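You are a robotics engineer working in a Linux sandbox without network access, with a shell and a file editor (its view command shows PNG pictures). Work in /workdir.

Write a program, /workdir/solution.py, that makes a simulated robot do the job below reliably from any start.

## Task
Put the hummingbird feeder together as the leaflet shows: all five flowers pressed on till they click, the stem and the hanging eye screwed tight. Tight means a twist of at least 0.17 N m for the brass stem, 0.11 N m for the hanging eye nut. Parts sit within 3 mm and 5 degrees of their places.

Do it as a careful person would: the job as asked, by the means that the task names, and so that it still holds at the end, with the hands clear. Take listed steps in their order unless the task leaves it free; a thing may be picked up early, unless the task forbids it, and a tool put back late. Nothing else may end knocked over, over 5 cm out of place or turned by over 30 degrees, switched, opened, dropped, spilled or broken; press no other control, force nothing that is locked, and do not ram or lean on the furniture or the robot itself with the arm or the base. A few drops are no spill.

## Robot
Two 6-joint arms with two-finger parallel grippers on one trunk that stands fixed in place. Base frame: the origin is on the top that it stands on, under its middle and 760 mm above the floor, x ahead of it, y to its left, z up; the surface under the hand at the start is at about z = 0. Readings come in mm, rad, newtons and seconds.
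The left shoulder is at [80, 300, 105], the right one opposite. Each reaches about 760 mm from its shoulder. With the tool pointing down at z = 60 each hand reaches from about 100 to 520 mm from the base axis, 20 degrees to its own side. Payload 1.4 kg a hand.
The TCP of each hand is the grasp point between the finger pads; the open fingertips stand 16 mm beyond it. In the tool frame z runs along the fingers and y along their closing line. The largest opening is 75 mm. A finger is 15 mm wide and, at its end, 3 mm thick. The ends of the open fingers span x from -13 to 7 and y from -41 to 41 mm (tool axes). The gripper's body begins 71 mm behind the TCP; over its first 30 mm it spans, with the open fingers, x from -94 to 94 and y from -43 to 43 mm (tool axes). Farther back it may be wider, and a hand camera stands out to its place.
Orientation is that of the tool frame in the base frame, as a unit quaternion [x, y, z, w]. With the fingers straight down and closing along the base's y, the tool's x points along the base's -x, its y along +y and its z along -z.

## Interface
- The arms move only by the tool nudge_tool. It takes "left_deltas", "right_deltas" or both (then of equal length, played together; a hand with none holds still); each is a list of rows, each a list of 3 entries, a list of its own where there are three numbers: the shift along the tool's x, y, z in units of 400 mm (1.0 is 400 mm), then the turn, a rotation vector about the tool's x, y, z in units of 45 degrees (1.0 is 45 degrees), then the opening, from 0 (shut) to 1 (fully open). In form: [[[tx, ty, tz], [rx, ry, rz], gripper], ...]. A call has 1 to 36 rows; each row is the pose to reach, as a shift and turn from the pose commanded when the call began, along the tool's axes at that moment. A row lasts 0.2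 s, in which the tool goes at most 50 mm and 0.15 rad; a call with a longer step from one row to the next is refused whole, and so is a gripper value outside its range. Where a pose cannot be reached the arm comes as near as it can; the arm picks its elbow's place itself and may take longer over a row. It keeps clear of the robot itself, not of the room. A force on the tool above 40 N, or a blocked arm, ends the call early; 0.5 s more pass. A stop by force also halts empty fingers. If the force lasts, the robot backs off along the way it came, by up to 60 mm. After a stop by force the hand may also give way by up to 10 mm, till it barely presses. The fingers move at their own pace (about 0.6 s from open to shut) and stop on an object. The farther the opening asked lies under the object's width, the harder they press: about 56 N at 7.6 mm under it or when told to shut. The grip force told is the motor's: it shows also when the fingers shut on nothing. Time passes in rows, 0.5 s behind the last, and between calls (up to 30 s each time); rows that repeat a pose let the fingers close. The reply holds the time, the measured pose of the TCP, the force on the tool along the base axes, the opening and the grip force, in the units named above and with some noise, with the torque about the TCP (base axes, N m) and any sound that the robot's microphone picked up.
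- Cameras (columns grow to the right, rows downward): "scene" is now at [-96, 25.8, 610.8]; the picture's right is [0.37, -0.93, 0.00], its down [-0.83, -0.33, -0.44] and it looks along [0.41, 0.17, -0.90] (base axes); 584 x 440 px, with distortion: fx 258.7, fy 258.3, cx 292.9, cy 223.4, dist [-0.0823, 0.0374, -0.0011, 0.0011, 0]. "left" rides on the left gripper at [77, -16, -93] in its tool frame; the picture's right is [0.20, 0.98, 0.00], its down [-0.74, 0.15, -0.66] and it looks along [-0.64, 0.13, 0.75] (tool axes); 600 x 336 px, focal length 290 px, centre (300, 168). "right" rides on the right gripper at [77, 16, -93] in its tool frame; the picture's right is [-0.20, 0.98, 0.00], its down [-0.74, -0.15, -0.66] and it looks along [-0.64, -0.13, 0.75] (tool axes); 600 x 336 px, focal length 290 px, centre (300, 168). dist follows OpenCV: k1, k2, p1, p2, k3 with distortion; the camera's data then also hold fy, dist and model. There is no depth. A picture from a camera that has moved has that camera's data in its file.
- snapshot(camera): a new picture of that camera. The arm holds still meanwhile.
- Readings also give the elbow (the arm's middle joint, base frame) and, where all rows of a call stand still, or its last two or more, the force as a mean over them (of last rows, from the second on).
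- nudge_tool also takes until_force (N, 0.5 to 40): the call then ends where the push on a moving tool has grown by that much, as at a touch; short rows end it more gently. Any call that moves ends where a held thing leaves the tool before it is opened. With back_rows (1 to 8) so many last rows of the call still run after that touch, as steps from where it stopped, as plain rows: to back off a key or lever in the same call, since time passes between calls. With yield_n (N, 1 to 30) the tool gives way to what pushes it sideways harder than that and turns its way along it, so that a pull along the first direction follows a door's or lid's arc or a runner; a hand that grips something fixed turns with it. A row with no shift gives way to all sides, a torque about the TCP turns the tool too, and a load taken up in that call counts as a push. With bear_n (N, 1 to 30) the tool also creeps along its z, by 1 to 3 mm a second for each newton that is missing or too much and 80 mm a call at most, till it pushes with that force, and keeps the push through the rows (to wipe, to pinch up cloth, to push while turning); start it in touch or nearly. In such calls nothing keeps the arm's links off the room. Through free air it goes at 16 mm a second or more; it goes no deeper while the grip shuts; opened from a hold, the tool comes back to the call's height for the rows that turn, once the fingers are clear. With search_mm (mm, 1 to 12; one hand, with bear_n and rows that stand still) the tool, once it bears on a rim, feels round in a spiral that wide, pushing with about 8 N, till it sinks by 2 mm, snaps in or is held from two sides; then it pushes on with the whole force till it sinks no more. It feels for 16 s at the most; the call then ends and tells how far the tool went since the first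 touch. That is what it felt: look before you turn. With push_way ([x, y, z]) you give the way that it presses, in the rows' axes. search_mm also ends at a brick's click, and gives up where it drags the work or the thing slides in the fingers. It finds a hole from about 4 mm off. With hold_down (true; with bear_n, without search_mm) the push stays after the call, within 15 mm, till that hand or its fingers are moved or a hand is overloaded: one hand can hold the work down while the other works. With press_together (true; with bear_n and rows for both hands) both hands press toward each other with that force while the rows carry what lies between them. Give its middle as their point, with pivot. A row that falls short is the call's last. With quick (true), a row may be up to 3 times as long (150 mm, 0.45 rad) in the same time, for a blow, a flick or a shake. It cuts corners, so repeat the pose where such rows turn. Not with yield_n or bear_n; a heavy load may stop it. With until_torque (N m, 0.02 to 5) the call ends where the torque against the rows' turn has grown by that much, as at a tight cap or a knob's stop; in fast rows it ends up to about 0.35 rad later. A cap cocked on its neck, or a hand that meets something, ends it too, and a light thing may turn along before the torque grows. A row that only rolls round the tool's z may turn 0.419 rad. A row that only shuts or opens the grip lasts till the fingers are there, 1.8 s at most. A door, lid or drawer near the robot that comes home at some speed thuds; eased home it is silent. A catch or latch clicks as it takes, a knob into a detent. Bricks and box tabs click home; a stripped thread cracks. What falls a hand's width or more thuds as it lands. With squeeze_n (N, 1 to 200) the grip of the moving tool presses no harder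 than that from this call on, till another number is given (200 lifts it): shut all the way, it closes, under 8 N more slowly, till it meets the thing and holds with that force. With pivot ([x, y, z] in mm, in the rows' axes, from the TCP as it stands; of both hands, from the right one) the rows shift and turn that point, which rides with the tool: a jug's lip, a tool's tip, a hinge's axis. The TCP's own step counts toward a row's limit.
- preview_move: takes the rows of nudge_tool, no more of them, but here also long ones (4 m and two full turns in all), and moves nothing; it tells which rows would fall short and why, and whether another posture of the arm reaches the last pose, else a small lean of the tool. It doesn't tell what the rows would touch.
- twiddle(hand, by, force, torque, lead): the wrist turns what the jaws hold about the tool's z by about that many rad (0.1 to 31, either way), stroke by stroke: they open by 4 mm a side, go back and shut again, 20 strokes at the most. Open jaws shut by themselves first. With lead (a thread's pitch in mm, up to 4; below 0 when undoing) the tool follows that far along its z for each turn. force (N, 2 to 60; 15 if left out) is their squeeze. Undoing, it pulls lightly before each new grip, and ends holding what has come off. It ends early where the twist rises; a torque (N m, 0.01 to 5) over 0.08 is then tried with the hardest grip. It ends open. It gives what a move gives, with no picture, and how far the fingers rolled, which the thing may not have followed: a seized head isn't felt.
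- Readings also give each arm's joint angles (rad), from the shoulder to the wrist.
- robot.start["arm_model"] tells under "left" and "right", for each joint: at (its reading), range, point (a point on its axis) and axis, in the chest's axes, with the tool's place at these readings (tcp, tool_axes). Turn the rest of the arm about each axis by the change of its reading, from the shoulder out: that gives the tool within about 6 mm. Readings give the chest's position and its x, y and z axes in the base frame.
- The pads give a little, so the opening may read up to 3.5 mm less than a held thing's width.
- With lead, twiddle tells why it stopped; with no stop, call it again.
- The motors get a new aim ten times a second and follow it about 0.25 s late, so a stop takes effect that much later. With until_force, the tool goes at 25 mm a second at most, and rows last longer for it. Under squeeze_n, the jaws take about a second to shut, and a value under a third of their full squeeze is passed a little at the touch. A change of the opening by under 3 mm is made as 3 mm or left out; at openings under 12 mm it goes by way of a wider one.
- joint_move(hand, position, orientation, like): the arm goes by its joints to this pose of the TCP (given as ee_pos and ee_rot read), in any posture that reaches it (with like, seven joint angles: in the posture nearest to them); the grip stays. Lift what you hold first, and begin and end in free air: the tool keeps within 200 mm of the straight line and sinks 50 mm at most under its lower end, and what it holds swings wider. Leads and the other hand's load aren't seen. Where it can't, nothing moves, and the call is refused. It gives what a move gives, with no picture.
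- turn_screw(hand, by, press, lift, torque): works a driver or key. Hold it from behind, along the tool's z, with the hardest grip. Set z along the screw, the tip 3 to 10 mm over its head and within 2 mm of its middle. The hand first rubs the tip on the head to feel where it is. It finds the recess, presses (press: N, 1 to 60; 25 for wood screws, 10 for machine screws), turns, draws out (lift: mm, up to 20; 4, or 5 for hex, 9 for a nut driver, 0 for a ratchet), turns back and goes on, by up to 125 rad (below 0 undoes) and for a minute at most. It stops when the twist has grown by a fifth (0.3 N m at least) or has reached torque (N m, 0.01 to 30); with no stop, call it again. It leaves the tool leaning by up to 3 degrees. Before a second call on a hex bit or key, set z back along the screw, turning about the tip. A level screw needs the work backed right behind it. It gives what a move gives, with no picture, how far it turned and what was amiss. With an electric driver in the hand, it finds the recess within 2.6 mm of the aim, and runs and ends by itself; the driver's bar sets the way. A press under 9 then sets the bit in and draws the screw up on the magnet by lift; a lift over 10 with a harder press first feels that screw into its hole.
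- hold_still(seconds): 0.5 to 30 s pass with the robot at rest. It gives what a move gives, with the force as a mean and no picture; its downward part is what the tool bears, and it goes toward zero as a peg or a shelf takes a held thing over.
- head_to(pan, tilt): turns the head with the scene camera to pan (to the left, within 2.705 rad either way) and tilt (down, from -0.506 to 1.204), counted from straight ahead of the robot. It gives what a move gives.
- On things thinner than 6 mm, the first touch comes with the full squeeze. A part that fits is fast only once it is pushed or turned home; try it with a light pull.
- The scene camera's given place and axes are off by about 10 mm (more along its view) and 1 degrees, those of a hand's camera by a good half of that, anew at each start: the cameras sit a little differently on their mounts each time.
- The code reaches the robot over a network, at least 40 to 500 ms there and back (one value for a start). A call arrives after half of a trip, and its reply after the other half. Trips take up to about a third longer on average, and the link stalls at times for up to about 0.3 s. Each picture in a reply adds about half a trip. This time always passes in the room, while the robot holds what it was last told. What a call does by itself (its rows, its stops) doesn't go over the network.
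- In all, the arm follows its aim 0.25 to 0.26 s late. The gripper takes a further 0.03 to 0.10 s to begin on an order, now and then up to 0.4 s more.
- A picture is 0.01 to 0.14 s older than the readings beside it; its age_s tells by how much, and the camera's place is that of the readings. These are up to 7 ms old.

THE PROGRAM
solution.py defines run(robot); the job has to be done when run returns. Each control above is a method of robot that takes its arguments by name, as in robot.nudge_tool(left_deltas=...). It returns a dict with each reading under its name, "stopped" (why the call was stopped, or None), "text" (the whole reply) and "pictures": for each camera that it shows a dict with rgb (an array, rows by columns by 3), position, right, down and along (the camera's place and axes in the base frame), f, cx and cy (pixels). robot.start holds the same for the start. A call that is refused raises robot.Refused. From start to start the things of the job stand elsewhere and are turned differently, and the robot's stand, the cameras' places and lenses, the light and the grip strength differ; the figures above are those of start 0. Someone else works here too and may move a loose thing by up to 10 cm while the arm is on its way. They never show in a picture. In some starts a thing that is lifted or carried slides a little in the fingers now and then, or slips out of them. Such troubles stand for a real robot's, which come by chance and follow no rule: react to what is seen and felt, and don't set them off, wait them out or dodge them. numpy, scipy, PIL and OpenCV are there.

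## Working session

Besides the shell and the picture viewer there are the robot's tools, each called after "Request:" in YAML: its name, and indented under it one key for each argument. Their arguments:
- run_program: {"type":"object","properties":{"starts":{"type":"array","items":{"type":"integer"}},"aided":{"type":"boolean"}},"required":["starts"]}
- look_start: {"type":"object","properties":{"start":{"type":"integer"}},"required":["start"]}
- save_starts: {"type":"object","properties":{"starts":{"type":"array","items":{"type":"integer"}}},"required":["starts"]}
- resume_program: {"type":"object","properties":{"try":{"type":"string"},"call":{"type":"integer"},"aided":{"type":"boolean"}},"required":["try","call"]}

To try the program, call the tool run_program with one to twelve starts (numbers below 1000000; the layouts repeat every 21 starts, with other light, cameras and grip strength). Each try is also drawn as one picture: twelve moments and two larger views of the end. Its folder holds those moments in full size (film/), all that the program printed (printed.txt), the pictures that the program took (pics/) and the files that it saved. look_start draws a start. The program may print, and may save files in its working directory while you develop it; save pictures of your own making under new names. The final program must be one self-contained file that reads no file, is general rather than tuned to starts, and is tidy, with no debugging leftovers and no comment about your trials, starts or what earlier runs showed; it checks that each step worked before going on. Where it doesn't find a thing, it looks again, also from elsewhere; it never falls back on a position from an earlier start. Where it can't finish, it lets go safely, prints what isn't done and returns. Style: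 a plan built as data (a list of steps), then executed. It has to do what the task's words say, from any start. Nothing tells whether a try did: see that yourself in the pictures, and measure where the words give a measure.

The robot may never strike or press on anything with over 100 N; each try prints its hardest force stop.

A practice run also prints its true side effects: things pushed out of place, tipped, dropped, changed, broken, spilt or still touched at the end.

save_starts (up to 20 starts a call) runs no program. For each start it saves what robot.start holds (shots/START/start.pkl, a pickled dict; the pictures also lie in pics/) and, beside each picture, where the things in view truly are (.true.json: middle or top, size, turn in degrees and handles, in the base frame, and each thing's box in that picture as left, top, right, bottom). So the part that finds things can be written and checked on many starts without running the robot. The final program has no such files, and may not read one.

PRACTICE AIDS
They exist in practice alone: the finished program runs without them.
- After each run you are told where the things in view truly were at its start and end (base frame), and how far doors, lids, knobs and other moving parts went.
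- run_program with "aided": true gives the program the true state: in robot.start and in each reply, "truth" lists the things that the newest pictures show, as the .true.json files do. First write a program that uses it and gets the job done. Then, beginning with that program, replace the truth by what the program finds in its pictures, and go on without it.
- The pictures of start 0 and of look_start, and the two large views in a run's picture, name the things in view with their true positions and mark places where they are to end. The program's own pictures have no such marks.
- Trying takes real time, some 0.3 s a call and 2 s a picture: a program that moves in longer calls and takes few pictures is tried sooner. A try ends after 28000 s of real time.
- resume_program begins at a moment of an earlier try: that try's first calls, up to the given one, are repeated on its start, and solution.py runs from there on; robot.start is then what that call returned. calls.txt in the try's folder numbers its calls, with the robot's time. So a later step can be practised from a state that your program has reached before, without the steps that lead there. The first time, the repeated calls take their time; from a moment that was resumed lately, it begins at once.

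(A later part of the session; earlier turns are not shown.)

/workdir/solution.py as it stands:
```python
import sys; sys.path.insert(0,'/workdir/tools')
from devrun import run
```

```bash
cd /workdir; cat tools/harness.py tools/devrun.py /tmp/up.py; ls tools runs/ | head -150
```

```text
"""dev harness: logging robot + loader of the concatenated sources"""
import sys,glob,pickle,types,time,traceback,numpy as np
np.set_printoptions(suppress=True,linewidth=200,precision=2)
def source(upto='z'):
    return '\n\n\n'.join(open(f).read().strip() for f in sorted(glob.glob('/workdir/src/[a-z]_*.py')) if f.split('/')[-1][0]<=upto)+'\n'
def build():
    m=types.ModuleType('feeder'); sys.modules['feeder']=m
    for f in sorted(glob.glob('/workdir/src/[a-z]_*.py')): exec(compile(open(f).read(),f,'exec'),m.__dict__)
    return m
KEYS=('time:','left_','right_','chest','head pan','left joints allow','right joints allow','truth')
def extra(r): return ' | '.join(l for l in r['text'].split('\n') if l.strip() and not l.startswith(KEYS))[:500]
class Logged:
    def __init__(s,robot): s._r=robot; s.start=robot.start; s.Refused=robot.Refused; s.log=[]; s.n=0; s.last=robot.start
    def __getstate__(s): return {'n':s.n}
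    def __getattr__(s,name):
        if name.startswith('_'): raise AttributeError(name)
        def call(**kw):
            s.n+=1
            r=getattr(s._r,name)(**kw); s.last=r
            s.log.append(dict(n=s.n,name=name,kw=kw,r={k:v for k,v in r.items() if k!='pictures'})); return r
        return call
def dump(name,obj): pickle.dump(obj,open(name,'wb'))
def get(run,name,start='*'): return pickle.load(open(glob.glob(f'/workdir/runs/{run:03d}_start{start}/{name}')[0],'rb'))
"""runs the sources with logging; solution.py in development only imports this"""
import sys; sys.path.insert(0,'/workdir/tools')
from harness import *
F=build(); globals().update({k:v for k,v in F.__dict__.items() if not k.startswith('__')})
class D: views=[]; R=None; job=None; t0=0; stack=[]; out=None; stop=None
class Enough(Exception): pass
def log(*a):
    print(f'[{D.R.n}]',*a,file=D.out,flush=True)
def tr(v,*names):
    return ' '.join(f"{t['name'].split()[-1]}{[int(a) for a in t['centre']]}t{t['tilt']}y{t['yaw']:.0f}" for n in names for t in (getattr(v,'truth',None) or []) if t['name'].endswith('port' if n=='flower' else n))
def wrapm(cls,name,after=None,before=None):
    f=getattr(cls,name)
    def g(self,*a,**k):
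        D.stack.append(name); pre=before(self,*a,**k) if before else None
        try: r=f(self,*a,**k)
        except (Trouble,D.R.Refused) as e:
            if not getattr(e,'seen',0): e.seen=1; log('TROUBLE',e,'in','>'.join(D.stack),'|',extra(D.R.last)); print(D.R.n,'>'.join(D.stack))
            raise
        finally: D.stack.pop()
        if after: after(self,r,pre,*a,**k)
        return r
    setattr(cls,name,g)
    for s in PLAN:
        if s.finish is f: s.finish=g
        if s.bring is f: s.bring=g
    return g
HEAVY=('ratio','tint','channels','mask','solid','hidden')
def lazy(v,k):
    if k not in HEAVY: raise AttributeError(k)
    v.develop(); return v.__dict__[k]
View.__getattr__=lazy
def onlook(arm,v,pre):
    v.truth=D.R.last.get('truth'); v.n=D.R.n; v.tag='>'.join(D.stack); v.fits=[]; v.error=arm.error.copy(); D.views.append(v)
    for old in D.views[:-3] if 'survey' not in D.stack else D.views[:-34]:
        for k in HEAVY: old.__dict__.pop(k,None)
wrapm(Arm,'look',onlook)
_fit=F.fit
def fit2(view,shape,t,*a,**k):
    r=_fit(view,shape,t,*a,**k)
    if 'survey' not in D.stack or 'sight_feeder' in D.stack:
        name=next((n for n,s in SHAPES.items() if s is shape),'feeder')
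        view.fits.append(dict(name=name,shape=shape if name=='feeder' else None,t=t,a=a,k=k,pose=r.pose,support=r.support,why=D.stack[-1]))
        if D.stack[-1]!='at_its_height' or r.support>0.4:
            log('  fit',D.stack[-1],name,'s%.2f'%r.support,r.pose[:3,3].round(1),'lean %.1f yaw %.0f'%(lean_of(r.pose),bearing(r.pose[:3,0])),'marks',''.join(s[0]+str(i) for s,i in r.marks),'|',tr(view,'basin' if name=='feeder' else name) if name!='flower' else '')
    return r
F.fit=fit2
_pres=F.presence
def pres(view,thing,others):
    r=_pres(view,thing,others); D.pres.append(thing.kind[0]+{None:'?',True:'+',False:'-'}[r]); return r
F.presence=pres; D.pres=[]
_cal=F.calibrate
def cal(arm,views):
    r=_cal(arm,views); log('calibrated',r,arm.error); return r
F.calibrate=cal
def onsend(arm,r,pre,rows,**k):
    e=extra(arm.reply)
    if e and ('heard' in e.lower() or 'sound' in e.lower() or arm.reply['stopped']): log('   text',e[:200])
wrapm(Arm,'send',onsend)
def onhome(arm,r,pre,goal): log('  home miss',(arm.where()-goal)[:3,3],'bias',(r-goal)[:2,3],'calls',D.R.n-pre)
wrapm(Arm,'home_in',onhome,lambda s,g:D.R.n)
def things(j): return '; '.join(f'{t.kind}{t.pose[:3,3].round().astype(int).tolist()}l{lean_of(t.pose):.0f}' for t in j.loose)
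wrapm(Job,'survey',lambda j,r,p,k:log('survey',things(j),'real %.0f'%(time.time()-D.t0)))
def onpick(j,r,p,thing,tool): log('picked',thing.kind,'az %.0f'%wrap(azimuth_of(tool)-j.arm.outward(tool[:3,3])),'tilt %.0f'%(180-lean_of(tool)),'w',j.arm.width(),'grip',j.held.grip().round(1))
wrapm(Job,'pick',onpick)
wrapm(Job,'sight_held',lambda j,r,p,v:log('  held grip',j.held.grip().round(1),'axis',j.held.pose[:3,2].round(3)))
def onlower(j,r,p,step,az,off):
    log('lower',step.kind,'ON' if r else 'MISS','from rest',spin(UP,-az)@j.offset_from(step,step.rest),'dither',(spin(UP,-az)@off)[:2],'F',j.arm.reply['left_ft_force'])
wrapm(Job,'lower')
wrapm(Job,'astray',lambda j,r,p,step:log('seated',step.kind,'ASTRAY'*bool(r),'from rest',j.offset_from(step,step.rest),'F',j.arm.reply['left_ft_force']))
wrapm(Job,'regrip',lambda j,r,p,th,tool:log('  regrip w',j.arm.width(),'miss',(j.arm.where()-tool)[:3,3].round(1),'before: twist %.2f az %.0f work %.0f'%p),lambda j,th,tool:(j.arm.twist(),wrap(azimuth_of(j.arm.where())-j.arm.outward(th.grip())),th.work))
_tw=Arm.twist
def tw(arm):
    r=_tw(arm)
    if D.stack and D.stack[-1]=='tighten': log('  twist %.2f'%r,'M',arm.reply['left_moment'][2],'az %.1f'%azimuth_of(arm.where()))
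    return r
Arm.twist=tw
wrapm(Job,'tighten',lambda j,r,p,*a:log('tighten',r))
for n in ('travel','look_at','stand_up','fetch','align','align_cover','set_on','stand_basin','take_hold','sight_feeder','free_hand','let_go','close_on','at_its_height','look_at_feeder','take_stock','withdraw','tour'): wrapm(Job,n)
wrapm(Job,'find_feeder',lambda j,r,p:log('find_feeder',len(r),j.feeder[0].pose[:3,3]))
wrapm(Job,'put_down',lambda j,r,p,*a:log('put_down',r.kind,r.pose[:3,3],'lean %.0f'%lean_of(r.pose),'tilt %.0f'%(180-lean_of(j.arm.where()))))
wrapm(Job,'inspect',lambda j,r,p:log('inspect',''.join(D.pres),'views',len(D.views)-p),lambda j:D.pres.clear() or len(D.views))
wrapm(Job,'upending',lambda j,r,p,t:log('upending',None if r is None else (r[1],r[0][:3,2])))
for n in ('clip','screw'): wrapm(Job,n,lambda j,r,p,th,st:log('fast',th.kind,'push',j.arm.push,'F',j.arm.reply['left_ft_force']))
def ondo(j,r,p,step):
    log('DONE',step.text,'t',j.arm.reply['time'],'real %.0f'%(time.time()-D.t0),tr(D.views[-1],step.kind,'basin'))
    n=len(PLAN)-len(j.steps_left()); dump(f'job{n}.ck',(j,D.R.n))
    if D.stop and n>=D.stop: raise Enough
wrapm(Job,'do',ondo)
def save_all():
    for v in D.views:
        for k in ('ratio','tint','channels','mask','solid','hidden'): v.__dict__.pop(k,None)
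    dump('views.pkl',D.views); dump('log.pkl',D.R.log)
def run(robot,resume=None,patience=4,stop=None):
    D.R=Logged(robot); D.t0=time.time(); D.out=open('dev.txt','w'); F.PATIENCE=patience; D.stop=stop
    try:
        if resume is None: F.run(D.R)
        else:
            job,D.R.n=get(resume[0],f'job{resume[2]}.ck',resume[1]); job.arm.robot=D.R
            execute(job); job.withdraw(); print('left',[s.text for s in job.steps_left()])
    except Enough: pass
    finally: save_all(); import resource; print('real %.0f s cpu %.0f rss %d MB'%(time.time()-D.t0,time.process_time(),resource.getrusage(0).ru_maxrss/1024))
import sys; sys.path.insert(0,'/workdir/tools')
from mock import *
def desc(j,t):
    f=t[:3,2]; az=azimuth_of(t); return 'az%+4.0f tilt%+3.0f'%(wrap(az-j.arm.outward(t[:3,3])),np.degrees(np.arctan2(f@heading(az),-f[2])))
_pick=Bench.pick
def pick(s,th,tool): M.txt+=' | pick '+desc(s,tool); _pick(s,th,tool)
Bench.pick=pick
_pd=Job.put_down
def pd(s,*a):
    h=s.held; r=_pd(s,*a); t=s.arm.where(); M.txt+=' put '+desc(s,t)+' lean %.0f at %s'%(lean_of(t@h.pose),r.core()[:2].round()); return r
Job.put_down=pd
kind,lean=sys.argv[1],float(sys.argv[2])
for tx,x,y in eval(sys.argv[3]):
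  for yaw in range(0,360,int(sys.argv[4]) if len(sys.argv)>4 else 45):
    j=layout(tx); 

    j.loose=[t for t in j.loose if t.kind in ('cup','nut','stem') and t.kind!=kind and (kind=='flower' or kind=='stem' and np.linalg.norm(t.core()[:2]-[x,y])>75)]+[mk(kind,x,y,4,lean,yaw)]
    j.feeder=[mk('basin',190,-25,0),mk('cover',190,-25,28)]; M.txt=''; M.ext=[]; t0=time.time()
    try: j.fetch(kind,(12,18))
    except Trouble as e: M.txt+=' TROUBLE '+str(e)
    E=np.array(M.ext or [np.zeros(6)]); print(tx,yaw,M.txt,'ext',E[:,:2].min(0).round(),E[:,3:5].max(0).round(),'%.0fs'%(time.time()-t0),flush=True)
runs/:
002_start1
004_start7
005_start7
006_start7
007_start12
007_start7
008_start7
009_start7
010_start7
011_start7
027_start1
027_start2
027_start4
028_start0
028_start14
028_start16
028_start17
028_start19
028_start9
029_start7
030_start2
030_start7
031_start7
032_start7
033_start2
034_start9
035_start15
036_start15
037_start10
038_start32
038_start37
038_start40
039_start0
040_start0
041_start0
042_start23
042_start53
042_start61
043_start44
043_start63
043_start82
044_start24
044_start26
044_start63
045_start22
045_start29
045_start30
045_start35
045_start38
045_start84
046_start25
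046_start27
046_start30
046_start33
046_start34
046_start36
046_start39
046_start41
046_start45
046_start47

tools:
__pycache__
ba1.py
ba2.py
ba3.py
ba4.py
ba5.py
ba6.py
brief.sh
dev.py
devrun.py
ed.py
exp.py
feat.py
fing.py
fing2.py
harness.py
kin.py
logs.py
mock.py
mont.py
obs.py
overview.py
pickviews.py
seated.py
shapefit.py
show.py
tfind.py
```

```bash
cd /workdir; cat tools/mock.py; ls runs/046_start36 runs/046_start34; tail -30 runs/046_start36/dev.txt | cut -c1-250; cat src/e_shapes.py
```

```text
"""kinematic dry run: no pictures, perfect arm"""
import sys; sys.path.insert(0,'/workdir/tools')
from harness import *
F=build(); globals().update({k:v for k,v in F.__dict__.items() if not k.startswith('__')})
class Rb:
    class Refused(Exception): pass
    start=pickle.load(open('/workdir/shots/7/start.pkl','rb'))
class M: path=[]; rows=0; calls=0; width=75; job=None; ext=[]
def play(s,postures,**o):
    q=s.aim; M.rows+=len(postures); M.calls+=1
    g=M.job.gauge()
    for p in postures:
        assert s.leeway(p)>-0.02,('limit',p)
        c=carry(s.pose_at(p),g.corners); c=c[c[:,2]<130]
        if len(c): M.ext.append(np.r_[c.min(0),c.max(0)])
    s.reply=dict(s.reply); a=np.array(s.reply['left_joint angles']); a[JOINTS]=q; s.reply['left_joint angles']=a; s.reply['left_ee_pos']=s.forward(q)[:3,3]
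    return False
Arm.play=play
def grip(s,o,**k):
    s.opening=min(o,75); s.reply=dict(s.reply); s.reply['left_opening']=s.opening; M.calls+=1; return s.opening
Arm.grip=grip
def close_on(s,t): s.arm.grip(t.width()); s.arm.opening=0
Bench.close_on=close_on
class V:
    def __init__(s,a): s.t=a.where(); s.e=a.error; s.hidden=paint(hand_pieces(a.width()),Camera(np.eye(4),a.error))>0
    def tool(s): return s.t
    def camera(s): return Camera(s.t,s.e)
    solid={'red':np.ones(SIZE,bool),'yellow':np.ones(SIZE,bool)}
def look(a):
    a.reply=dict(a.reply); a.reply['left_opening']=a.opening or a.width(); M.calls+=1; return V(a)
Arm.look=look
F.refine=lambda v,k,t,r: Fit(t,1)
Bench.sight_held=lambda s,v:None
Watch.sight_feeder=lambda s,v,p:True
Watch.at_its_height=lambda s,v,t:True
Job.astray=lambda s,st:s.arm.move(shifted(s.arm.where(),5*UP)) or False
_p=F.presence
F.presence=lambda v,t,o: None if _p(v,t,o) is None else t in M.job.feeder
def mk(kind,x,y,z=4,lean=0,yaw=0):
    t=pose(spin(UP,yaw)@spin([0,1,0],lean)); th=Thing(kind,t,upturned=lean==180); th.pose=shifted(t,np.array([x,y,0])-th.core()*[1,1,0]+(z-foot(kind,t))*UP); return th
def layout(tx=340,stem=(0,0),nut=(0,0)):
    j=Job(Rb); M.job=j; j.arm.reply=dict(j.arm.reply); j.calibrated=True
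    j.loose=[mk('basin',tx-10,-110,0),mk('cover',tx-25,430,0),mk('cup',tx+60,240),mk('stem',tx+60,142 if not stem[0] else 142,4,*stem),mk('nut',tx-10,140,4,*nut)]+[mk('flower',tx+x,y) for x,y in((-72,262),(-12,262),(-72,201),(-12,201),(-70,139))]
    j.ground(); j.free_hand(); j.in_doubt=False; return j
def fake_screw(j,th,st):
    tilt=180-lean_of(j.arm.where()); a=[j.farthest_turn(th.grip()+3*UP,tilt,s)-j.arm.outward(th.grip()) for s in(1,-1)]
    print('   sweep',np.round(a),'tilt %.0f'%tilt,end=' '); ax=th.grip(); o=j.arm.outward(ax)
    j.arm.move(*arc(j.arm.pose_at(j.arm.aim),o+a[1],ax),push=10); j.regrip(th,holding(ax,o+a[0],tilt))
for s in PLAN:
    if s.turns: s.finish=fake_screw
    if s.kind=='flower': s.finish=Job.rest
if __name__=='__main__':
    for tx,move in eval(sys.argv[1]):
        j=layout(tx); print('==',tx,move); M.ext=[]
        while j.steps_left():
            st=j.steps_left()[0]; M.rows=M.calls=0; t0=time.time()
            try:
                j.do(st)
                if st.kind=='cover' and move: j.shift_feeder(pose(position=(*move,0)))
                if st.kind in('cover','stem','cup','nut'):
                    j.in_doubt=True; F.lumps=lambda *a:[]; j.find_feeder(); j.inspect(); j.tour(); j.in_doubt=False
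            except Trouble as e: print('TROUBLE',st.text,e); print([f.name for f in traceback.extract_tb(e.__traceback__)]); break
            if st.kind!='flower': print(st.kind,'rows',M.rows,'calls',M.calls,'cpu %.1f'%(time.time()-t0))
        j.withdraw(); E=np.array(M.ext); print('extent',E[:,:3].min(0),E[:,3:].max(0))
runs/046_start34:
calls.txt
dev.txt
film
film.png
job1.ck
job2.ck
job3.ck
job4.ck
job5.ck
job6.ck
job7.ck
log.pkl
pics
printed.txt
solution.py
views.pkl

runs/046_start36:
calls.txt
dev.txt
film
film.png
job1.ck
job2.ck
job3.ck
job4.ck
job5.ck
job6.ck
job7.ck
log.pkl
pics
printed.txt
solution.py
views.pkl
[195]   held grip [ 2.1  0.2 10.1] axis [-0.2  -0.   -0.98]
[195]   fit sight_feeder feeder s0.82 [186.4 -14.9   0.8] lean 0.4 yaw -68 marks e1e2e3e0 | basin[182, -18, 35]t0y4
[195] seated flower  from rest [-0.18  0.51  0.6 ] F [-0.3, -1.4, 4.7]
[199]    text heard: snap
[199] fast flower push 20.0 F [0.0, -0.4, 21.7]
[204]   fit sight_feeder feeder s0.81 [187.1 -15.3   1. ] lean 0.4 yaw -67 marks e2e1e0 | basin[182, -18, 35]t0y4
[204] inspect f+f+f+f+f+ views 1
[204] DONE press flower 5 on till it clicks t 439.2 real 836 port[201, -65, 49]t0y-69 port[143, -51, 49]t0y43 port[233, -14, 49]t0y-2 port[194, 32, 49]t0y-63 port[139, 9, 49]t0y104 basin[182, -18, 35]t0y4
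[204] upending None
[204] TROUBLE the stem lies where the hand cannot take it in do>set_on>fetch>stand_up | taken
[210]   fit sight_feeder feeder s0.95 [189.2 -16.6  -0. ] lean 0.7 yaw -67 marks e3e2e4e0e1 | basin[182, -18, 35]t0y4
[210] find_feeder 2 [188.75 -16.49  -0.01]
[212]   fit sight_feeder feeder s0.95 [186.9 -16.    0.2] lean 0.6 yaw -67 marks e2e1e0 | basin[182, -18, 35]t0y4
[212] inspect f+f+f+f+f+ views 1
[241] survey cup[406, 238, 4]l0; nut[336, 141, 4]l0; stem[366, 176, 17]l92 real 961
[241] upending None
[241] TROUBLE the stem lies where the hand cannot take it in do>set_on>fetch>stand_up | taken
[247]   fit sight_feeder feeder s0.96 [188.8 -17.5   0.1] lean 0.8 yaw -68 marks e3e2e4e0e1 | basin[182, -18, 35]t0y4
[247] find_feeder 2 [188.29 -17.34   0.14]
[249]   fit sight_feeder feeder s0.95 [187.3 -16.5   0.5] lean 0.6 yaw -67 marks e2e1e0 | basin[182, -18, 35]t0y4
[249] inspect f+f+f+f+f+ views 1
[278] survey stem[366, 176, 17]l92; cup[405, 238, 4]l0; nut[335, 141, 4]l0 real 1089
[278] TROUBLE the stem lies where the hand cannot take it in do>set_on>fetch>stand_up | taken
[284]   fit sight_feeder feeder s0.96 [188.7 -17.2  -0.2] lean 0.7 yaw -68 marks e3e2e4e0e1 | basin[182, -18, 35]t0y4
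[284] find_feeder 2 [188.25 -17.1   -0.15]
[286]   fit sight_feeder feeder s0.94 [187.3 -16.4   0. ] lean 0.6 yaw -67 marks e2e1e0 | basin[182, -18, 35]t0y4
[286] inspect f+f+f+f+f+ views 1
[315] survey nut[335, 141, 4]l0; stem[367, 176, 17]l92; cup[406, 238, 4]l0 real 1218
[315] upending None
[315] TROUBLE the stem lies where the hand cannot take it in do>set_on>fetch>stand_up | taken
# ---------------------------------------------------------------- the parts' shapes

def lathe(*rings):
    """A convex turned piece from (height, radius) pairs."""
    return np.concatenate([circle(r, 72 if r > 40 else 24) + h * UP for h, r in rings])


def hoop(height, radius, wire):
    """An upright ring in the plane y = 0, as short convex pieces."""
    ball = np.r_[circle(wire, 8), circle(wire, 8)[:, [0, 2, 1]], circle(wire, 8)[:, [2, 0, 1]]]
    nodes = circle(radius, 12)[:, [0, 2, 1]] + height * UP
    return [np.r_[ball + a, ball + b] for a, b in zip(nodes, np.roll(nodes, 1, 0))]


@dataclass
class Shape:
    """Layers of one colour each, the foremost first, the angle at which it repeats, and its round marks.

    A layer without a colour only hides what is behind it.
    """
    layers: list
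    period: float = 0.0
    marks: dict = field(default_factory=dict)

    def pieces(self, t=np.eye(4)):
        return [carry(t, piece) for _, pieces in self.layers for piece in pieces]


SHAPES = {
    "basin": Shape([("yellow", [lathe((37, 3.9), (68.5, 3.9), (69, 3.4))]),
                    ("red", [lathe((5, 11.63), (36.5, 11.63))])]),
    "cover": Shape([("red", [lathe((0, 79.2), (8.1, 79.2), (11.5, 76.3)), lathe((11, 14.3), (30, 14.3))])],
                   72, {"dot": circle(SPIGOT_RING, 5) + SPIGOT_Z * UP}),
    "flower": Shape([("yellow", [lathe((0, 10.5), (14, 10.5))]
                      + [lathe((13.2, 6.75), (16.5, 6.75)) + p for p in circle(9.95, 6)])],
                    60, {"eye": EYE_Z * UP[None]}),
    "stem": Shape([("yellow", [lathe((0, 12.5), (14.2, 12.5), (19.6, 5.6)), lathe((19, 4.95), (52, 4.95)),
                               lathe((51.6, 4.95), (56.3, 11), (59.5, 11)),
                               lathe((59, 2.85), (97.3, 2.85), (97.6, 2.5))])]),
    "cup": Shape([("red", [lathe((0, 17.75), (6.1, 21.6), (7.5, 22.6), (24.2, 22.8)), lathe((20, 7.5), (27.5, 7.5))])]),
    "nut": Shape([("yellow", [lathe((0, 12), (11.2, 12), (16, 3))] + hoop(26.5, 10.85, 1.85))], 180),
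}


# ---------------------------------------------------------------- fitting shapes to pictures

def outline(view, camera, shape, t, screens=()):
    """For each layer: its colour, the visible points of its outline and their inward normals."""
    front, layers = paint(screens, camera), []
    for colour, pieces in shape.layers:
        pieces = [carry(t, piece) for piece in pieces]
        points, normals = [], []
        for piece in pieces:
            pixels = camera.project(piece)
            hull = cv2.convexHull(pixels.astype(np.float32), returnPoints=False)[:, 0]
            hull = np.r_[hull, hull[0]]
            sides = np.diff(pixels[hull], axis=0)
            length = np.r_[0, np.cumsum(np.linalg.norm(sides, axis=1))]
            at = np.arange(0.5, length[-1], max(2.0, length[-1] / 160))
            points.append(np.stack([np.interp(at, length, piece[hull, i]) for i in range(3)], 1))
            normals.append(unit(sides[np.searchsorted(length, at) - 1, ::-1]) * [-1, 1])
        points, normals = np.concatenate(points), np.concatenate(normals)
        pixels = camera.project(points)
        keep = ~covered(front, pixels + 2 * normals) & view.sees(pixels - normals) & view.sees(pixels + normals)
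        front = paint(pieces, camera, front)
        keep &= ~covered(front, pixels - 2 * normals)
        layers.append((colour, points[keep], normals[keep]))
    return [layer for layer in layers if layer[0]]


def colour_edges(view, colour, pixels, normals, reach):
    """Where the colour sets in along each normal, and whether it does so clearly."""
    t = np.arange(-reach - 3, reach + 3.01, 0.5)
    line = pixels[:, None] + normals[:, None] * t[None, :, None]
    rgb, tint = np.stack([sample(channel, line) for channel in view.channels], -1), sample(view.tint[colour], line)
    rise = tint[:, 7:-1] - tint[:, 1:-7]
    best = (np.linalg.norm(rgb[:, 5:-3] - rgb[:, 3:-5], axis=2) * np.clip(rise / 0.45, 0, 1) ** 2).argmax(1)
    i, k = np.arange(len(pixels)), np.clip(best, 2, rise.shape[1] - 3)
    around = rgb[i[:, None], k[:, None] + np.arange(9)]
    steps = np.einsum("ntc,nc->nt", np.diff(around, axis=1), unit(around[:, -1] - around[:, 0]))
    weight = np.maximum(steps, 0) ** 3 + 1e-9
    at = t[k] + weight @ np.arange(0.25, 4, 0.5) / weight.sum(1)
    return pixels + normals * at[:, None], (np.abs(best - k) < 2) & (rise[i, k] > 0.1) & (tint[i, k + 7] > 0.3)


def slide(views, shape, guess, reach, ways=np.eye(3)[:2], screens=()):
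    """Shifts a shape to where its colours are most plainly inside its outline; gives that and a score."""
    steps = np.linspace(-reach, reach, 2 * int(min(reach / 1.3, 12)) + 1)
    grid = np.stack(np.meshgrid(steps, steps), -1).reshape(-1, 2) @ ways
    score = -1e-3 * np.linalg.norm(grid, axis=1)
    for view in views:
        camera = view.camera()
        for colour, points, normals in outline(view, camera, shape, guess, screens):
            pixels = camera.project(points[::2] + grid[:, None])
            inner, outer = (nearest(view.tint[colour], pixels + gap * normals[::2]) for gap in (2, -2))
            score = score + (np.clip(inner - outer, -0.1, 0.3) - 0.1).sum(1)
    return shifted(guess, grid[score.argmax()]), score.max()


def sight_marks(view, shape, t, screens):
    """The shape's marks that are in sight, as (sort, index, pixel), and its turn that matches them."""
    camera, seen, turn = view.camera(), [], 0.0
    front = paint(screens, camera)
    for sort, marks in shape.marks.items() if lean_of(t) < 20 else ():
        z = carry(t, marks)[:, 2].mean()
        pixels = camera.project(dark_dots(view, z)[0] if sort == "dot" else flower_eyes(view, z))
        for pixel in pixels[~covered(front, pixels)]:
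            eye, ray = carry(inverse(t), camera.position), camera.rays(pixel) @ t[:3, :3]
            place = eye + ray * (marks[0, 2] - eye[2]) / ray[2]
            if abs(np.linalg.norm(place[:2]) - np.linalg.norm(marks[0, :2])) < 4:
                seen.append((sort, place, pixel))
    if seen and "dot" in shape.marks:
        phases = np.array([5 * bearing(place) for _, place, _ in seen])
        turn = wrap(phases[(np.abs(wrap(phases - phases[:, None])) < 25).sum(1).argmax()]) / 5
    gaps = [np.linalg.norm(shape.marks[sort] - spin(UP, -turn) @ place, axis=1) for sort, place, _ in seen]
    return [(sort, gap.argmin(), pixel) for (sort, _, pixel), gap in zip(seen, gaps) if gap.min() < 5], turn


@dataclass
class Fit:
    """A pose, the share of the outline that has an edge there, and the marks seen as (sort, index)."""
    pose: np.ndarray
    support: float = 0.0
    marks: tuple = ()


def fit(view, shape, t, spread, pivot=np.zeros(3), axes=np.eye(3), screens=()):
    """Moves a shape till its outline lies on the view's colour edges and its marks on those seen.

    The spread tells how far its pivot may be off along and about the axes (0: not at all).
    """
    spread, camera, marks = np.array(spread, float), view.camera(), []
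    free, pivot = np.nonzero(spread)[0], carry(t, pivot)

    def placed(x):
        full = np.zeros(6)
        full[free] = x
        return shifted(turned(t, axes @ full[3:], 1, pivot), axes @ full[:3])

    def residuals(x):
        miss = camera.project(carry(placed(x), found[:, :3])) - found[:, 3:5]
        return np.r_[(miss * found[:, 5:]).sum(1), x / spread[free]]

    x = np.zeros(len(free))
    for stage, reach in enumerate((4, 3, 2, 2)):
        if stage == 2:
            marks, turn = sight_marks(view, shape, placed(x), screens)
            t = t @ pose(spin(UP, turn))
        found, total = [], 0
        for colour, points, normals in outline(view, camera, shape, placed(x), screens):
            edges, good = colour_edges(view, colour, camera.project(points), normals, reach)
            found.append(np.c_[carry(inverse(placed(x)), points), edges, normals][good])
            total += len(points)
        count = sum(map(len, found))
        if count < 12:
            return Fit(t)
        found = np.concatenate(found + [[np.r_[shape.marks[sort][index], pixel, way] for way in np.eye(2)] * 12
                                        for sort, index, pixel in marks])
        x, r = solve(residuals, x, 0.3 * reach, 5)
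    return Fit(placed(x), (np.abs(r[:count]) < 1.2).sum() / total, tuple(mark[:2] for mark in marks))
```

```bash
cd /workdir; cat src/f_find.py; cat src/c_vision.py
```

```text
# ---------------------------------------------------------------- finding the parts

@dataclass
class Kind:
    """A part: the colour, height and radius of its bulk, the leans it can rest at, and how it is held.

    A hold is a height on the part and its width there; a second one is for the part upside down.
    The sway is how many degrees of tilt in the fingers its outline can be trusted to show.
    """
    count: int
    colour: str
    core: float
    radius: float
    leans: tuple
    holds: tuple
    squeeze: float
    sway: float = 1.5


KINDS = {
    "basin": Kind(1, "red", core=14, radius=11.5, leans=(0,), holds=((27, 23.4),), squeeze=30),
    "cover": Kind(1, "red", core=8, radius=79, leans=(0,), holds=((22, 28.6),), squeeze=30),
    "flower": Kind(5, "yellow", core=10, radius=13, leans=(0, 66, 180), holds=((15.3, 31), (3, 20.5)), squeeze=30),
    "stem": Kind(1, "yellow", core=8, radius=11, leans=(0, 92), holds=((57.5, 21),), squeeze=200),
    "cup": Kind(1, "red", core=14, radius=20, leans=(0, 90, 180), holds=((19, 44.8), (12, 44.8)), squeeze=15),
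    "nut": Kind(1, "yellow", core=7, radius=11, leans=(0, 90, 109), holds=((9, 22.8),), squeeze=30, sway=0),
}
ZONE = np.stack(np.meshgrid(np.arange(20, 500, 2.0), np.arange(-260, 560, 2.0), [0.0], indexing="ij"), -1)[:, :, 0]
PLAIN = 0.5


@dataclass(eq=False)
class Thing:
    """A part at a pose. Its work counts the presses or degrees that went into making it fast."""
    kind: str
    pose: np.ndarray
    upturned: bool = False
    fast: bool = False
    work: float = 0.0

    def points(self):
        return carry(self.pose, cloud(self.kind))

    def pieces(self, frame=np.eye(4)):
        return SHAPES[self.kind].pieces(frame @ self.pose)

    def top(self):
        return self.points()[:, 2].max()

    def core(self):
        return carry(self.pose, KINDS[self.kind].core * UP)

    def grip(self):
        return carry(self.pose, KINDS[self.kind].holds[self.upturned][0] * UP)

    def width(self):
        return KINDS[self.kind].holds[self.upturned][1]


def lying(t):
    return 20 < lean_of(t) < 160


def faces(piece):
    return np.unique(ConvexHull(piece).equations.round(4), axis=0)


def outside(planes, points):
    """How far points lie outside a convex piece, at least."""
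    return (points @ planes[:, :3].T + planes[:, 3]).max(-1)


@lru_cache
def cloud(kind):
    """Points that fill a part."""
    points = [circle(74, 96) + 28 * UP, np.zeros((1, 3))] if kind == "basin" else []
    for piece in SHAPES[kind].pieces():
        steps = [np.linspace(a, b, int((b - a) / 5) + 3) for a, b in zip(piece.min(0), piece.max(0))]
        grid = np.stack(np.meshgrid(*steps), -1).reshape(-1, 3)
        points += [piece, grid[outside(faces(piece), grid) < 0.01]]
    return np.concatenate(points)


def foot(kind, t):
    """The height of a part's lowest point."""
    return carry(t, cloud(kind))[:, 2].min()


def come_to_rest(kind, t):
    """A part as it ends up when it is let go at a pose."""
    lean = min(KINDS[kind].leans, key=lambda a: abs(a - lean_of(t)))
    resting = righted(t, lean) @ t
    return Thing(kind, shifted(resting, (foot(kind, t) - foot(kind, resting)) * UP), upturned=lean == 180)


@lru_cache
def rests(kind, lean):
    """The poses in which a part rests on the table with this lean, its core over the origin."""
    period, poses = SHAPES[kind].period, []
    for roll in np.arange(4) * period / 4 if period else [0]:
        t = pose(spin([0, 1, 0], lean) @ spin(UP, roll))
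        t = shifted(t, -Thing(kind, t).core() * [1, 1, 0] - foot(kind, t) * UP)
        poses += [pose(spin(UP, turn)) @ t for turn in (range(0, 360, 5) if 0 < lean < 180 else [0])]
    return np.array(poses)


def lumps(views, colours, z):
    """Middles and radii of the places at height z that have one of the colours from wherever they are seen."""
    cells, hits, misses = ZONE + z * UP, 0, 0
    for view in views:
        camera = view.camera()
        pixels = camera.project(cells)
        seen = view.sees(pixels) & (np.linalg.norm(cells - camera.position, axis=-1) < 480)
        hits = hits + (seen & covered(sum(view.solid[colour] for colour in colours), pixels))
        misses = misses + (seen & ~covered(view.solid["red"] | view.solid["yellow"], pixels))
    depth = blur(2 * ndi.distance_transform_edt(ndi.binary_fill_holes((hits >= 2) & (hits > 1.4 * misses))), 0.8)
    peaks = (depth == ndi.maximum_filter(depth, 13)) & (depth > 3)
    return list(zip(cells[peaks], depth[peaks]))


def facing(views, point, count=4):
    """The nearest views that show a point."""
    showing = [v for v in views if v.sees(v.camera().project(point + circle(12, 6))).all()]
    return sorted(showing, key=lambda v: np.linalg.norm(v.camera().position - point))[:count]


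def guesses(views, kind, place):
    """For each way to rest, the pose near a place that best matches the views, with its score."""
    points = cloud(kind)[np.random.default_rng(0).permutation(len(cloud(kind)))[:100]]
    offsets = np.r_[np.zeros((1, 3)), circle(2.5, 6), circle(5, 12)]
    images = [(np.minimum(view.tint[KINDS[kind].colour], 0.55), view.camera()) for view in views]
    for lean in KINDS[kind].leans:
        poses = pose(position=place) @ rests(kind, lean)
        spots = points @ poses[:, :3, :3].transpose(0, 2, 1) + poses[:, None, :3, 3]
        tint = np.array([sum(nearest(image, camera.project(spots + offset)) for image, camera in images)
                         for offset in offsets]).sum(2)
        likely, axis = [], 2 if 0 < lean < 180 else 0
        for t in poses[np.argsort(-tint.max(0))]:
            if len(likely) < 6 and all(t[:3, axis] @ other[:3, axis] < 0.975 for other in likely):
                likely.append(t)
        t, score = max((slide(views, SHAPES[kind], t, 8 + KINDS[kind].radius / 6) for t in likely), key=lambda s: s[1])
        yield score, kind, t


def refine(view, kind, t, reach):
    """Fits a part that rests at a known height, within a reach of where it is thought to be."""
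    shape = SHAPES[kind]
    t, _ = slide([view], shape, t, reach)
    rolls, turns = lying(t) and bool(shape.period), lying(t) or bool(shape.period)
    return fit(view, shape, t, [5, 5, 0, 20 * rolls, 0, 20 * turns], KINDS[kind].core * UP, spin(UP, bearing(t[:3, 2])))


def locate(views, kind, t):
    """Fits a part in each view and takes its place from where the lines of sight meet."""
    fits = sorted(((refine(view, kind, t, 4), view) for view in views), key=lambda pair: -pair[0].support)
    best, matrix, vector = fits[0][0], np.zeros((3, 3)), np.zeros(3)
    for found, view in fits:
        core = Thing(kind, found.pose).core()
        sight = core - view.camera().position
        weight = found.support ** 4 / (sight @ sight) * (1.001 * np.eye(3) - np.outer(unit(sight), unit(sight)))
        matrix, vector = matrix + weight, vector + weight @ core
    if not fits[1][0].support:
        return Fit(t)
    t = shifted(best.pose, np.linalg.solve(matrix, vector) - Thing(kind, best.pose).core())
    return Fit(t, (best.support + fits[1][0].support) / 2)


def find(views, wanted, known=(), floors=(3,)):
    """Parts that rest at about one of the floors' heights, at most as many of each kind as wanted."""
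    fits = []
    for colour, floor in product(("red", "yellow"), floors):
        for middle, radius in lumps(views, [colour], floor + 11):
            near = facing(views, middle)
            kinds = [k for k in +wanted if KINDS[k].colour == colour and 0.3 < radius / KINDS[k].radius < 2]
            found = [g for k in kinds if len(near) > 1 for g in guesses(near, k, middle - 11 * UP) if g[0] > 0]
            for _, kind, t in sorted(found, key=lambda g: -g[0])[:3]:
                fits.append((kind, locate(near, kind, t), floor))
    things = []
    for kind, found, floor in sorted(fits, key=lambda f: 0.1 * (lean_of(f[1].pose) > 160) - f[1].support):
        thing = Thing(kind, found.pose, upturned=bool(lean_of(found.pose) > 160))
        apart = all(np.linalg.norm(t.points() - thing.core(), axis=1).min() > 7 for t in [*known, *things])
        level = -12 < foot(kind, found.pose) - floor < 12
        if found.support > PLAIN and apart and level and census(things)[kind] < wanted[kind]:
            things.append(thing)
    return things


def census(things):
    return Counter(thing.kind for thing in things)


def presence(view, thing, others):
    """Whether a part's colour fills its place; None if too much of that place is hidden."""
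    colour, camera = KINDS[thing.kind].colour, view.camera()
    screens = [piece for other in others if KINDS[other.kind].colour == colour or other.top() > thing.top() + 5
               for piece in other.pieces()]
    own = paint(thing.pieces(), camera) > 0
    free = own & (paint(screens, camera) == 0) & ~view.hidden
    pixels = camera.project(thing.points())
    if free.sum() * (np.abs(pixels - CENTRE) < CENTRE).all(1).mean() <= 0.3 * own.sum():
        return None
    return bool(view.solid[colour][free].mean() > 0.5)
# ---------------------------------------------------------------- pictures

# One finger in the tool frame, y counted from its pad: the edges that the camera sees, and its bulk.
FINGER = np.array([[6.18, 3.12, 14.61], [6.53, 7.57, -11.75], [7.0, 23.16, -50],
                   [6.18, 0, 14.61], [-5.92, 0, 14.61], [-47.68, 2.52, -31]])
FINGER_EDGES = ((0, 1, 8, 1), (1, 2, 10, 1), (3, 4, 3, -1), (4, 5, 14, -1))
FINGER_KNEE = [[6.5, 7.6, -11.8], [6.5, 0, -11.8], [-30, 1.4, -11.8], [-30, 7.6, -11.8]]
FINGER_BULK = (np.array([[6.2, 3.1, TIP], [6.2, 0, TIP], [-5.9, 0, TIP], [-5.9, 3.1, TIP]] + FINGER_KNEE),
               np.array(FINGER_KNEE + [[7, 31, -69], [7, 0, -69], [-82, 3, -69], [-82, 20, -69]]))
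PALM = np.array([[x, y, z] for x in (-94, 10) for y in (-45, 45) for z in (-68, -100)])
SIZE = (336, 600)


def sample(image, pixels):
    p = np.asarray(pixels, np.float32)
    values = ndi.map_coordinates(image, [p[..., 1].ravel(), p[..., 0].ravel()], order=1, mode="nearest")
    return values.reshape(p.shape[:-1])


def nearest(image, pixels):
    cols, rows = np.moveaxis(np.clip(np.rint(pixels), 0, [SIZE[1] - 1, SIZE[0] - 1]).astype(int), -1, 0)
    return image[rows, cols]


def covered(mask, pixels):
    return nearest(mask, pixels) > 0


def blur(image, sigma):
    return cv2.GaussianBlur(image.astype(np.float32), (0, 0), sigma)


def circle(radius, count=32):
    return radius * np.array([heading(a) for a in np.arange(count) * 360 / count])


def paint(pieces, camera, mask=None):
    """The pixels covered by convex pieces."""
    mask = np.zeros(SIZE, np.uint8) if mask is None else mask
    for piece in pieces:
        corners = np.clip(camera.project(piece), -3000, 3000)
        cv2.fillConvexPoly(mask, cv2.convexHull(np.rint(corners * 16).astype(np.int32)), 1, shift=4)
    return mask


def hand_pieces(width):
    return [(piece + [0, width / 2, 0]) * [1, side, 1] for piece in FINGER_BULK for side in (1, -1)] + [PALM]


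def find_edges(image, pixels, normals, reach):
    """Where the image rises most steeply along each normal, and how steeply."""
    t = np.arange(-reach - 1, reach + 1.01, 0.5)
    v = sample(image, pixels[:, None] + normals[:, None] * t[None, :, None])
    g = v[:, 2:] - v[:, :-2]
    g, t = 0.25 * g[:, :-2] + 0.5 * g[:, 1:-1] + 0.25 * g[:, 2:], t[2:-2]
    k, i = np.clip(g.argmax(1), 1, len(t) - 2), np.arange(len(pixels))
    a, b, c = g[i, k - 1], g[i, k], g[i, k + 1]
    at = t[k] + 0.5 * np.clip(0.5 * (a - c) / np.minimum(a - 2 * b + c, -1e-9), -0.5, 0.5)
    return pixels + normals * at[:, None], b * ((b >= a) & (b >= c))


class View:
    """A hand picture with the readings it was taken at. The grey fingers give its white balance."""

    def __init__(self, arm, rgb):
        self.arm, self.rgb = arm, rgb
        self.read, self.q, self.width = arm.read_pose(), arm.joints(), arm.width()
        self.develop()

    def develop(self):
        hand = paint(hand_pieces(self.width), Camera(np.eye(4), self.arm.error))
        self.hidden = cv2.dilate(hand, np.ones((5, 5), np.uint8)) > 0
        grey = np.median(self.rgb[cv2.erode(hand, np.ones((25, 25), np.uint8)) > 0], axis=0) + 4
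        r, g, b = np.moveaxis(blur(self.rgb, 0.6) * (grey.mean() / grey).astype(np.float32), 2, 0)
        self.ratio = {"red": np.log((r + 8) / (g + 8)), "yellow": np.log((g + 8) / (b + 8))}
        self.tint = {colour: 0.9 * np.tanh(ratio / 0.9) for colour, ratio in self.ratio.items()}
        self.channels = r, g, b
        self.mask = {"red": (self.ratio["red"] > 0.55) & (self.ratio["yellow"] < 0.35),
                     "yellow": self.ratio["yellow"] > 0.55}
        self.solid = {colour: ndi.binary_fill_holes(ndi.binary_closing(mask, iterations=2) | mask)
                      for colour, mask in self.mask.items()}

    def tool(self, error=None):
        return self.arm.correct(self.read, self.q, error)

    def camera(self, error=None):
        return Camera(self.tool(error), self.arm.error if error is None else error)

    def sees(self, pixels):
        inside = (np.abs(pixels - CENTRE) < CENTRE - 2).all(-1)
        return inside & ~covered(self.hidden, pixels)


def round_spots(view, image, within, z, radius, ring):
    """Level round spots at height z that are brighter than all round them: centres and contrasts."""
    camera = view.camera()
    bump = blur(image, 1.3) - blur(image, 4.0)
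    rows, cols = np.nonzero((bump == ndi.maximum_filter(bump, 5)) & (bump > 0.03) & within)
    centres = camera.at_height(np.c_[cols, rows], z)
    centres = centres[np.linalg.norm(centres - camera.position, axis=1) < 450]
    grid = np.c_[np.mgrid[-1:1.01:0.125, -1:1.01:0.125].reshape(2, -1).T * ring, np.zeros(289)]
    grid = grid[np.linalg.norm(grid, axis=1) < ring]
    core, contrast = np.linalg.norm(grid, axis=1) < 0.6 * radius, np.zeros(0)
    for _ in range(4 if len(centres) else 0):
        inner = sample(image, camera.project(centres[:, None] + grid))
        outer = sample(image, camera.project(centres[:, None] + circle(ring, 16)))
        level, peak = np.median(outer, axis=1), inner[:, core].mean(1)
        w = np.clip((inner - level[:, None]) / np.maximum(peak - level, 1e-3)[:, None] - 0.3, 0, 0.5) + 1e-9
        centres = centres + w @ grid / w.sum(1)[:, None]
        contrast = peak - np.sort(outer, axis=1)[:, -2]
    keep = []
    for i in np.argsort(-contrast):
        apart = all(np.linalg.norm(centres[i] - centres[j]) > ring for j in keep)
        if apart and view.sees(camera.project(centres[i] + circle(radius, 8))).all():
            keep.append(i)
    return centres[keep], contrast[keep]


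# ---------------------------------------------------------------- marks on the parts

TRAY_FLOOR = 4.0
EYE_Z = 14.5
SPIGOT_Z, SPIGOT_RING = 20.5, 51.0


def flower_eyes(view, z):
    """Centres of orange discs at height z that have yellow petals all round."""
    yellow = view.mask["yellow"]
    centres, contrast = round_spots(view, view.ratio["red"], view.solid["yellow"], z, 4.4, 7.5)
    centres = centres[contrast > 0.2]
    petals = view.camera().project(centres[:, None] + circle(11, 16))
    seen = view.sees(petals)
    return centres[(covered(yellow, petals) & seen).sum(1) > 0.85 * seen.sum(1)]


def dark_dots(view, z):
    """Centres and contrasts of dark dots on red at height z, such as the spigots' bores."""
    dark = -np.log(blur(view.rgb[..., 0], 0.5) + 20)
    dots, contrast = round_spots(view, dark, ndi.binary_erosion(view.solid["red"], iterations=2), z, 2.2, 3.9)
    return dots[contrast > 0.06], contrast[contrast > 0.06]


def spigot_dots(view, z, slack):
    """The dark dots at height z that make the cover's ring of five."""
    dots, contrast = dark_dots(view, z)
    best, found = 0, np.zeros((0, 3))
    for a in dots:
        for b in dots:
            for apart in (72, 144):
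                chord = np.linalg.norm(b - a)
                if abs(chord / (2 * SPIGOT_RING * np.sin(np.radians(apart / 2))) - 1) > slack / 40:
                    continue
                centre = (a + b) / 2 + np.cross(UP, b - a) / 2 / np.tan(np.radians(apart / 2))
                ring = centre + np.array([spin(UP, 72 * k) @ (a - centre) for k in range(5)])
                gaps = np.linalg.norm(ring[:, None] - dots, axis=2)
                hit = gaps.min(1) < slack
                on_red = covered(view.solid["red"], view.camera().project(centre + circle(35, 12))).mean()
                score = (np.minimum(contrast[gaps.argmin(1)], 0.3) + 0.3 - 0.1 * gaps.min(1) / slack)[hit].sum()
                if hit.sum() >= 3 and on_red > 0.5 and score > best:
                    best, found = score, dots[gaps.argmin(1)[hit]]
    return found
```

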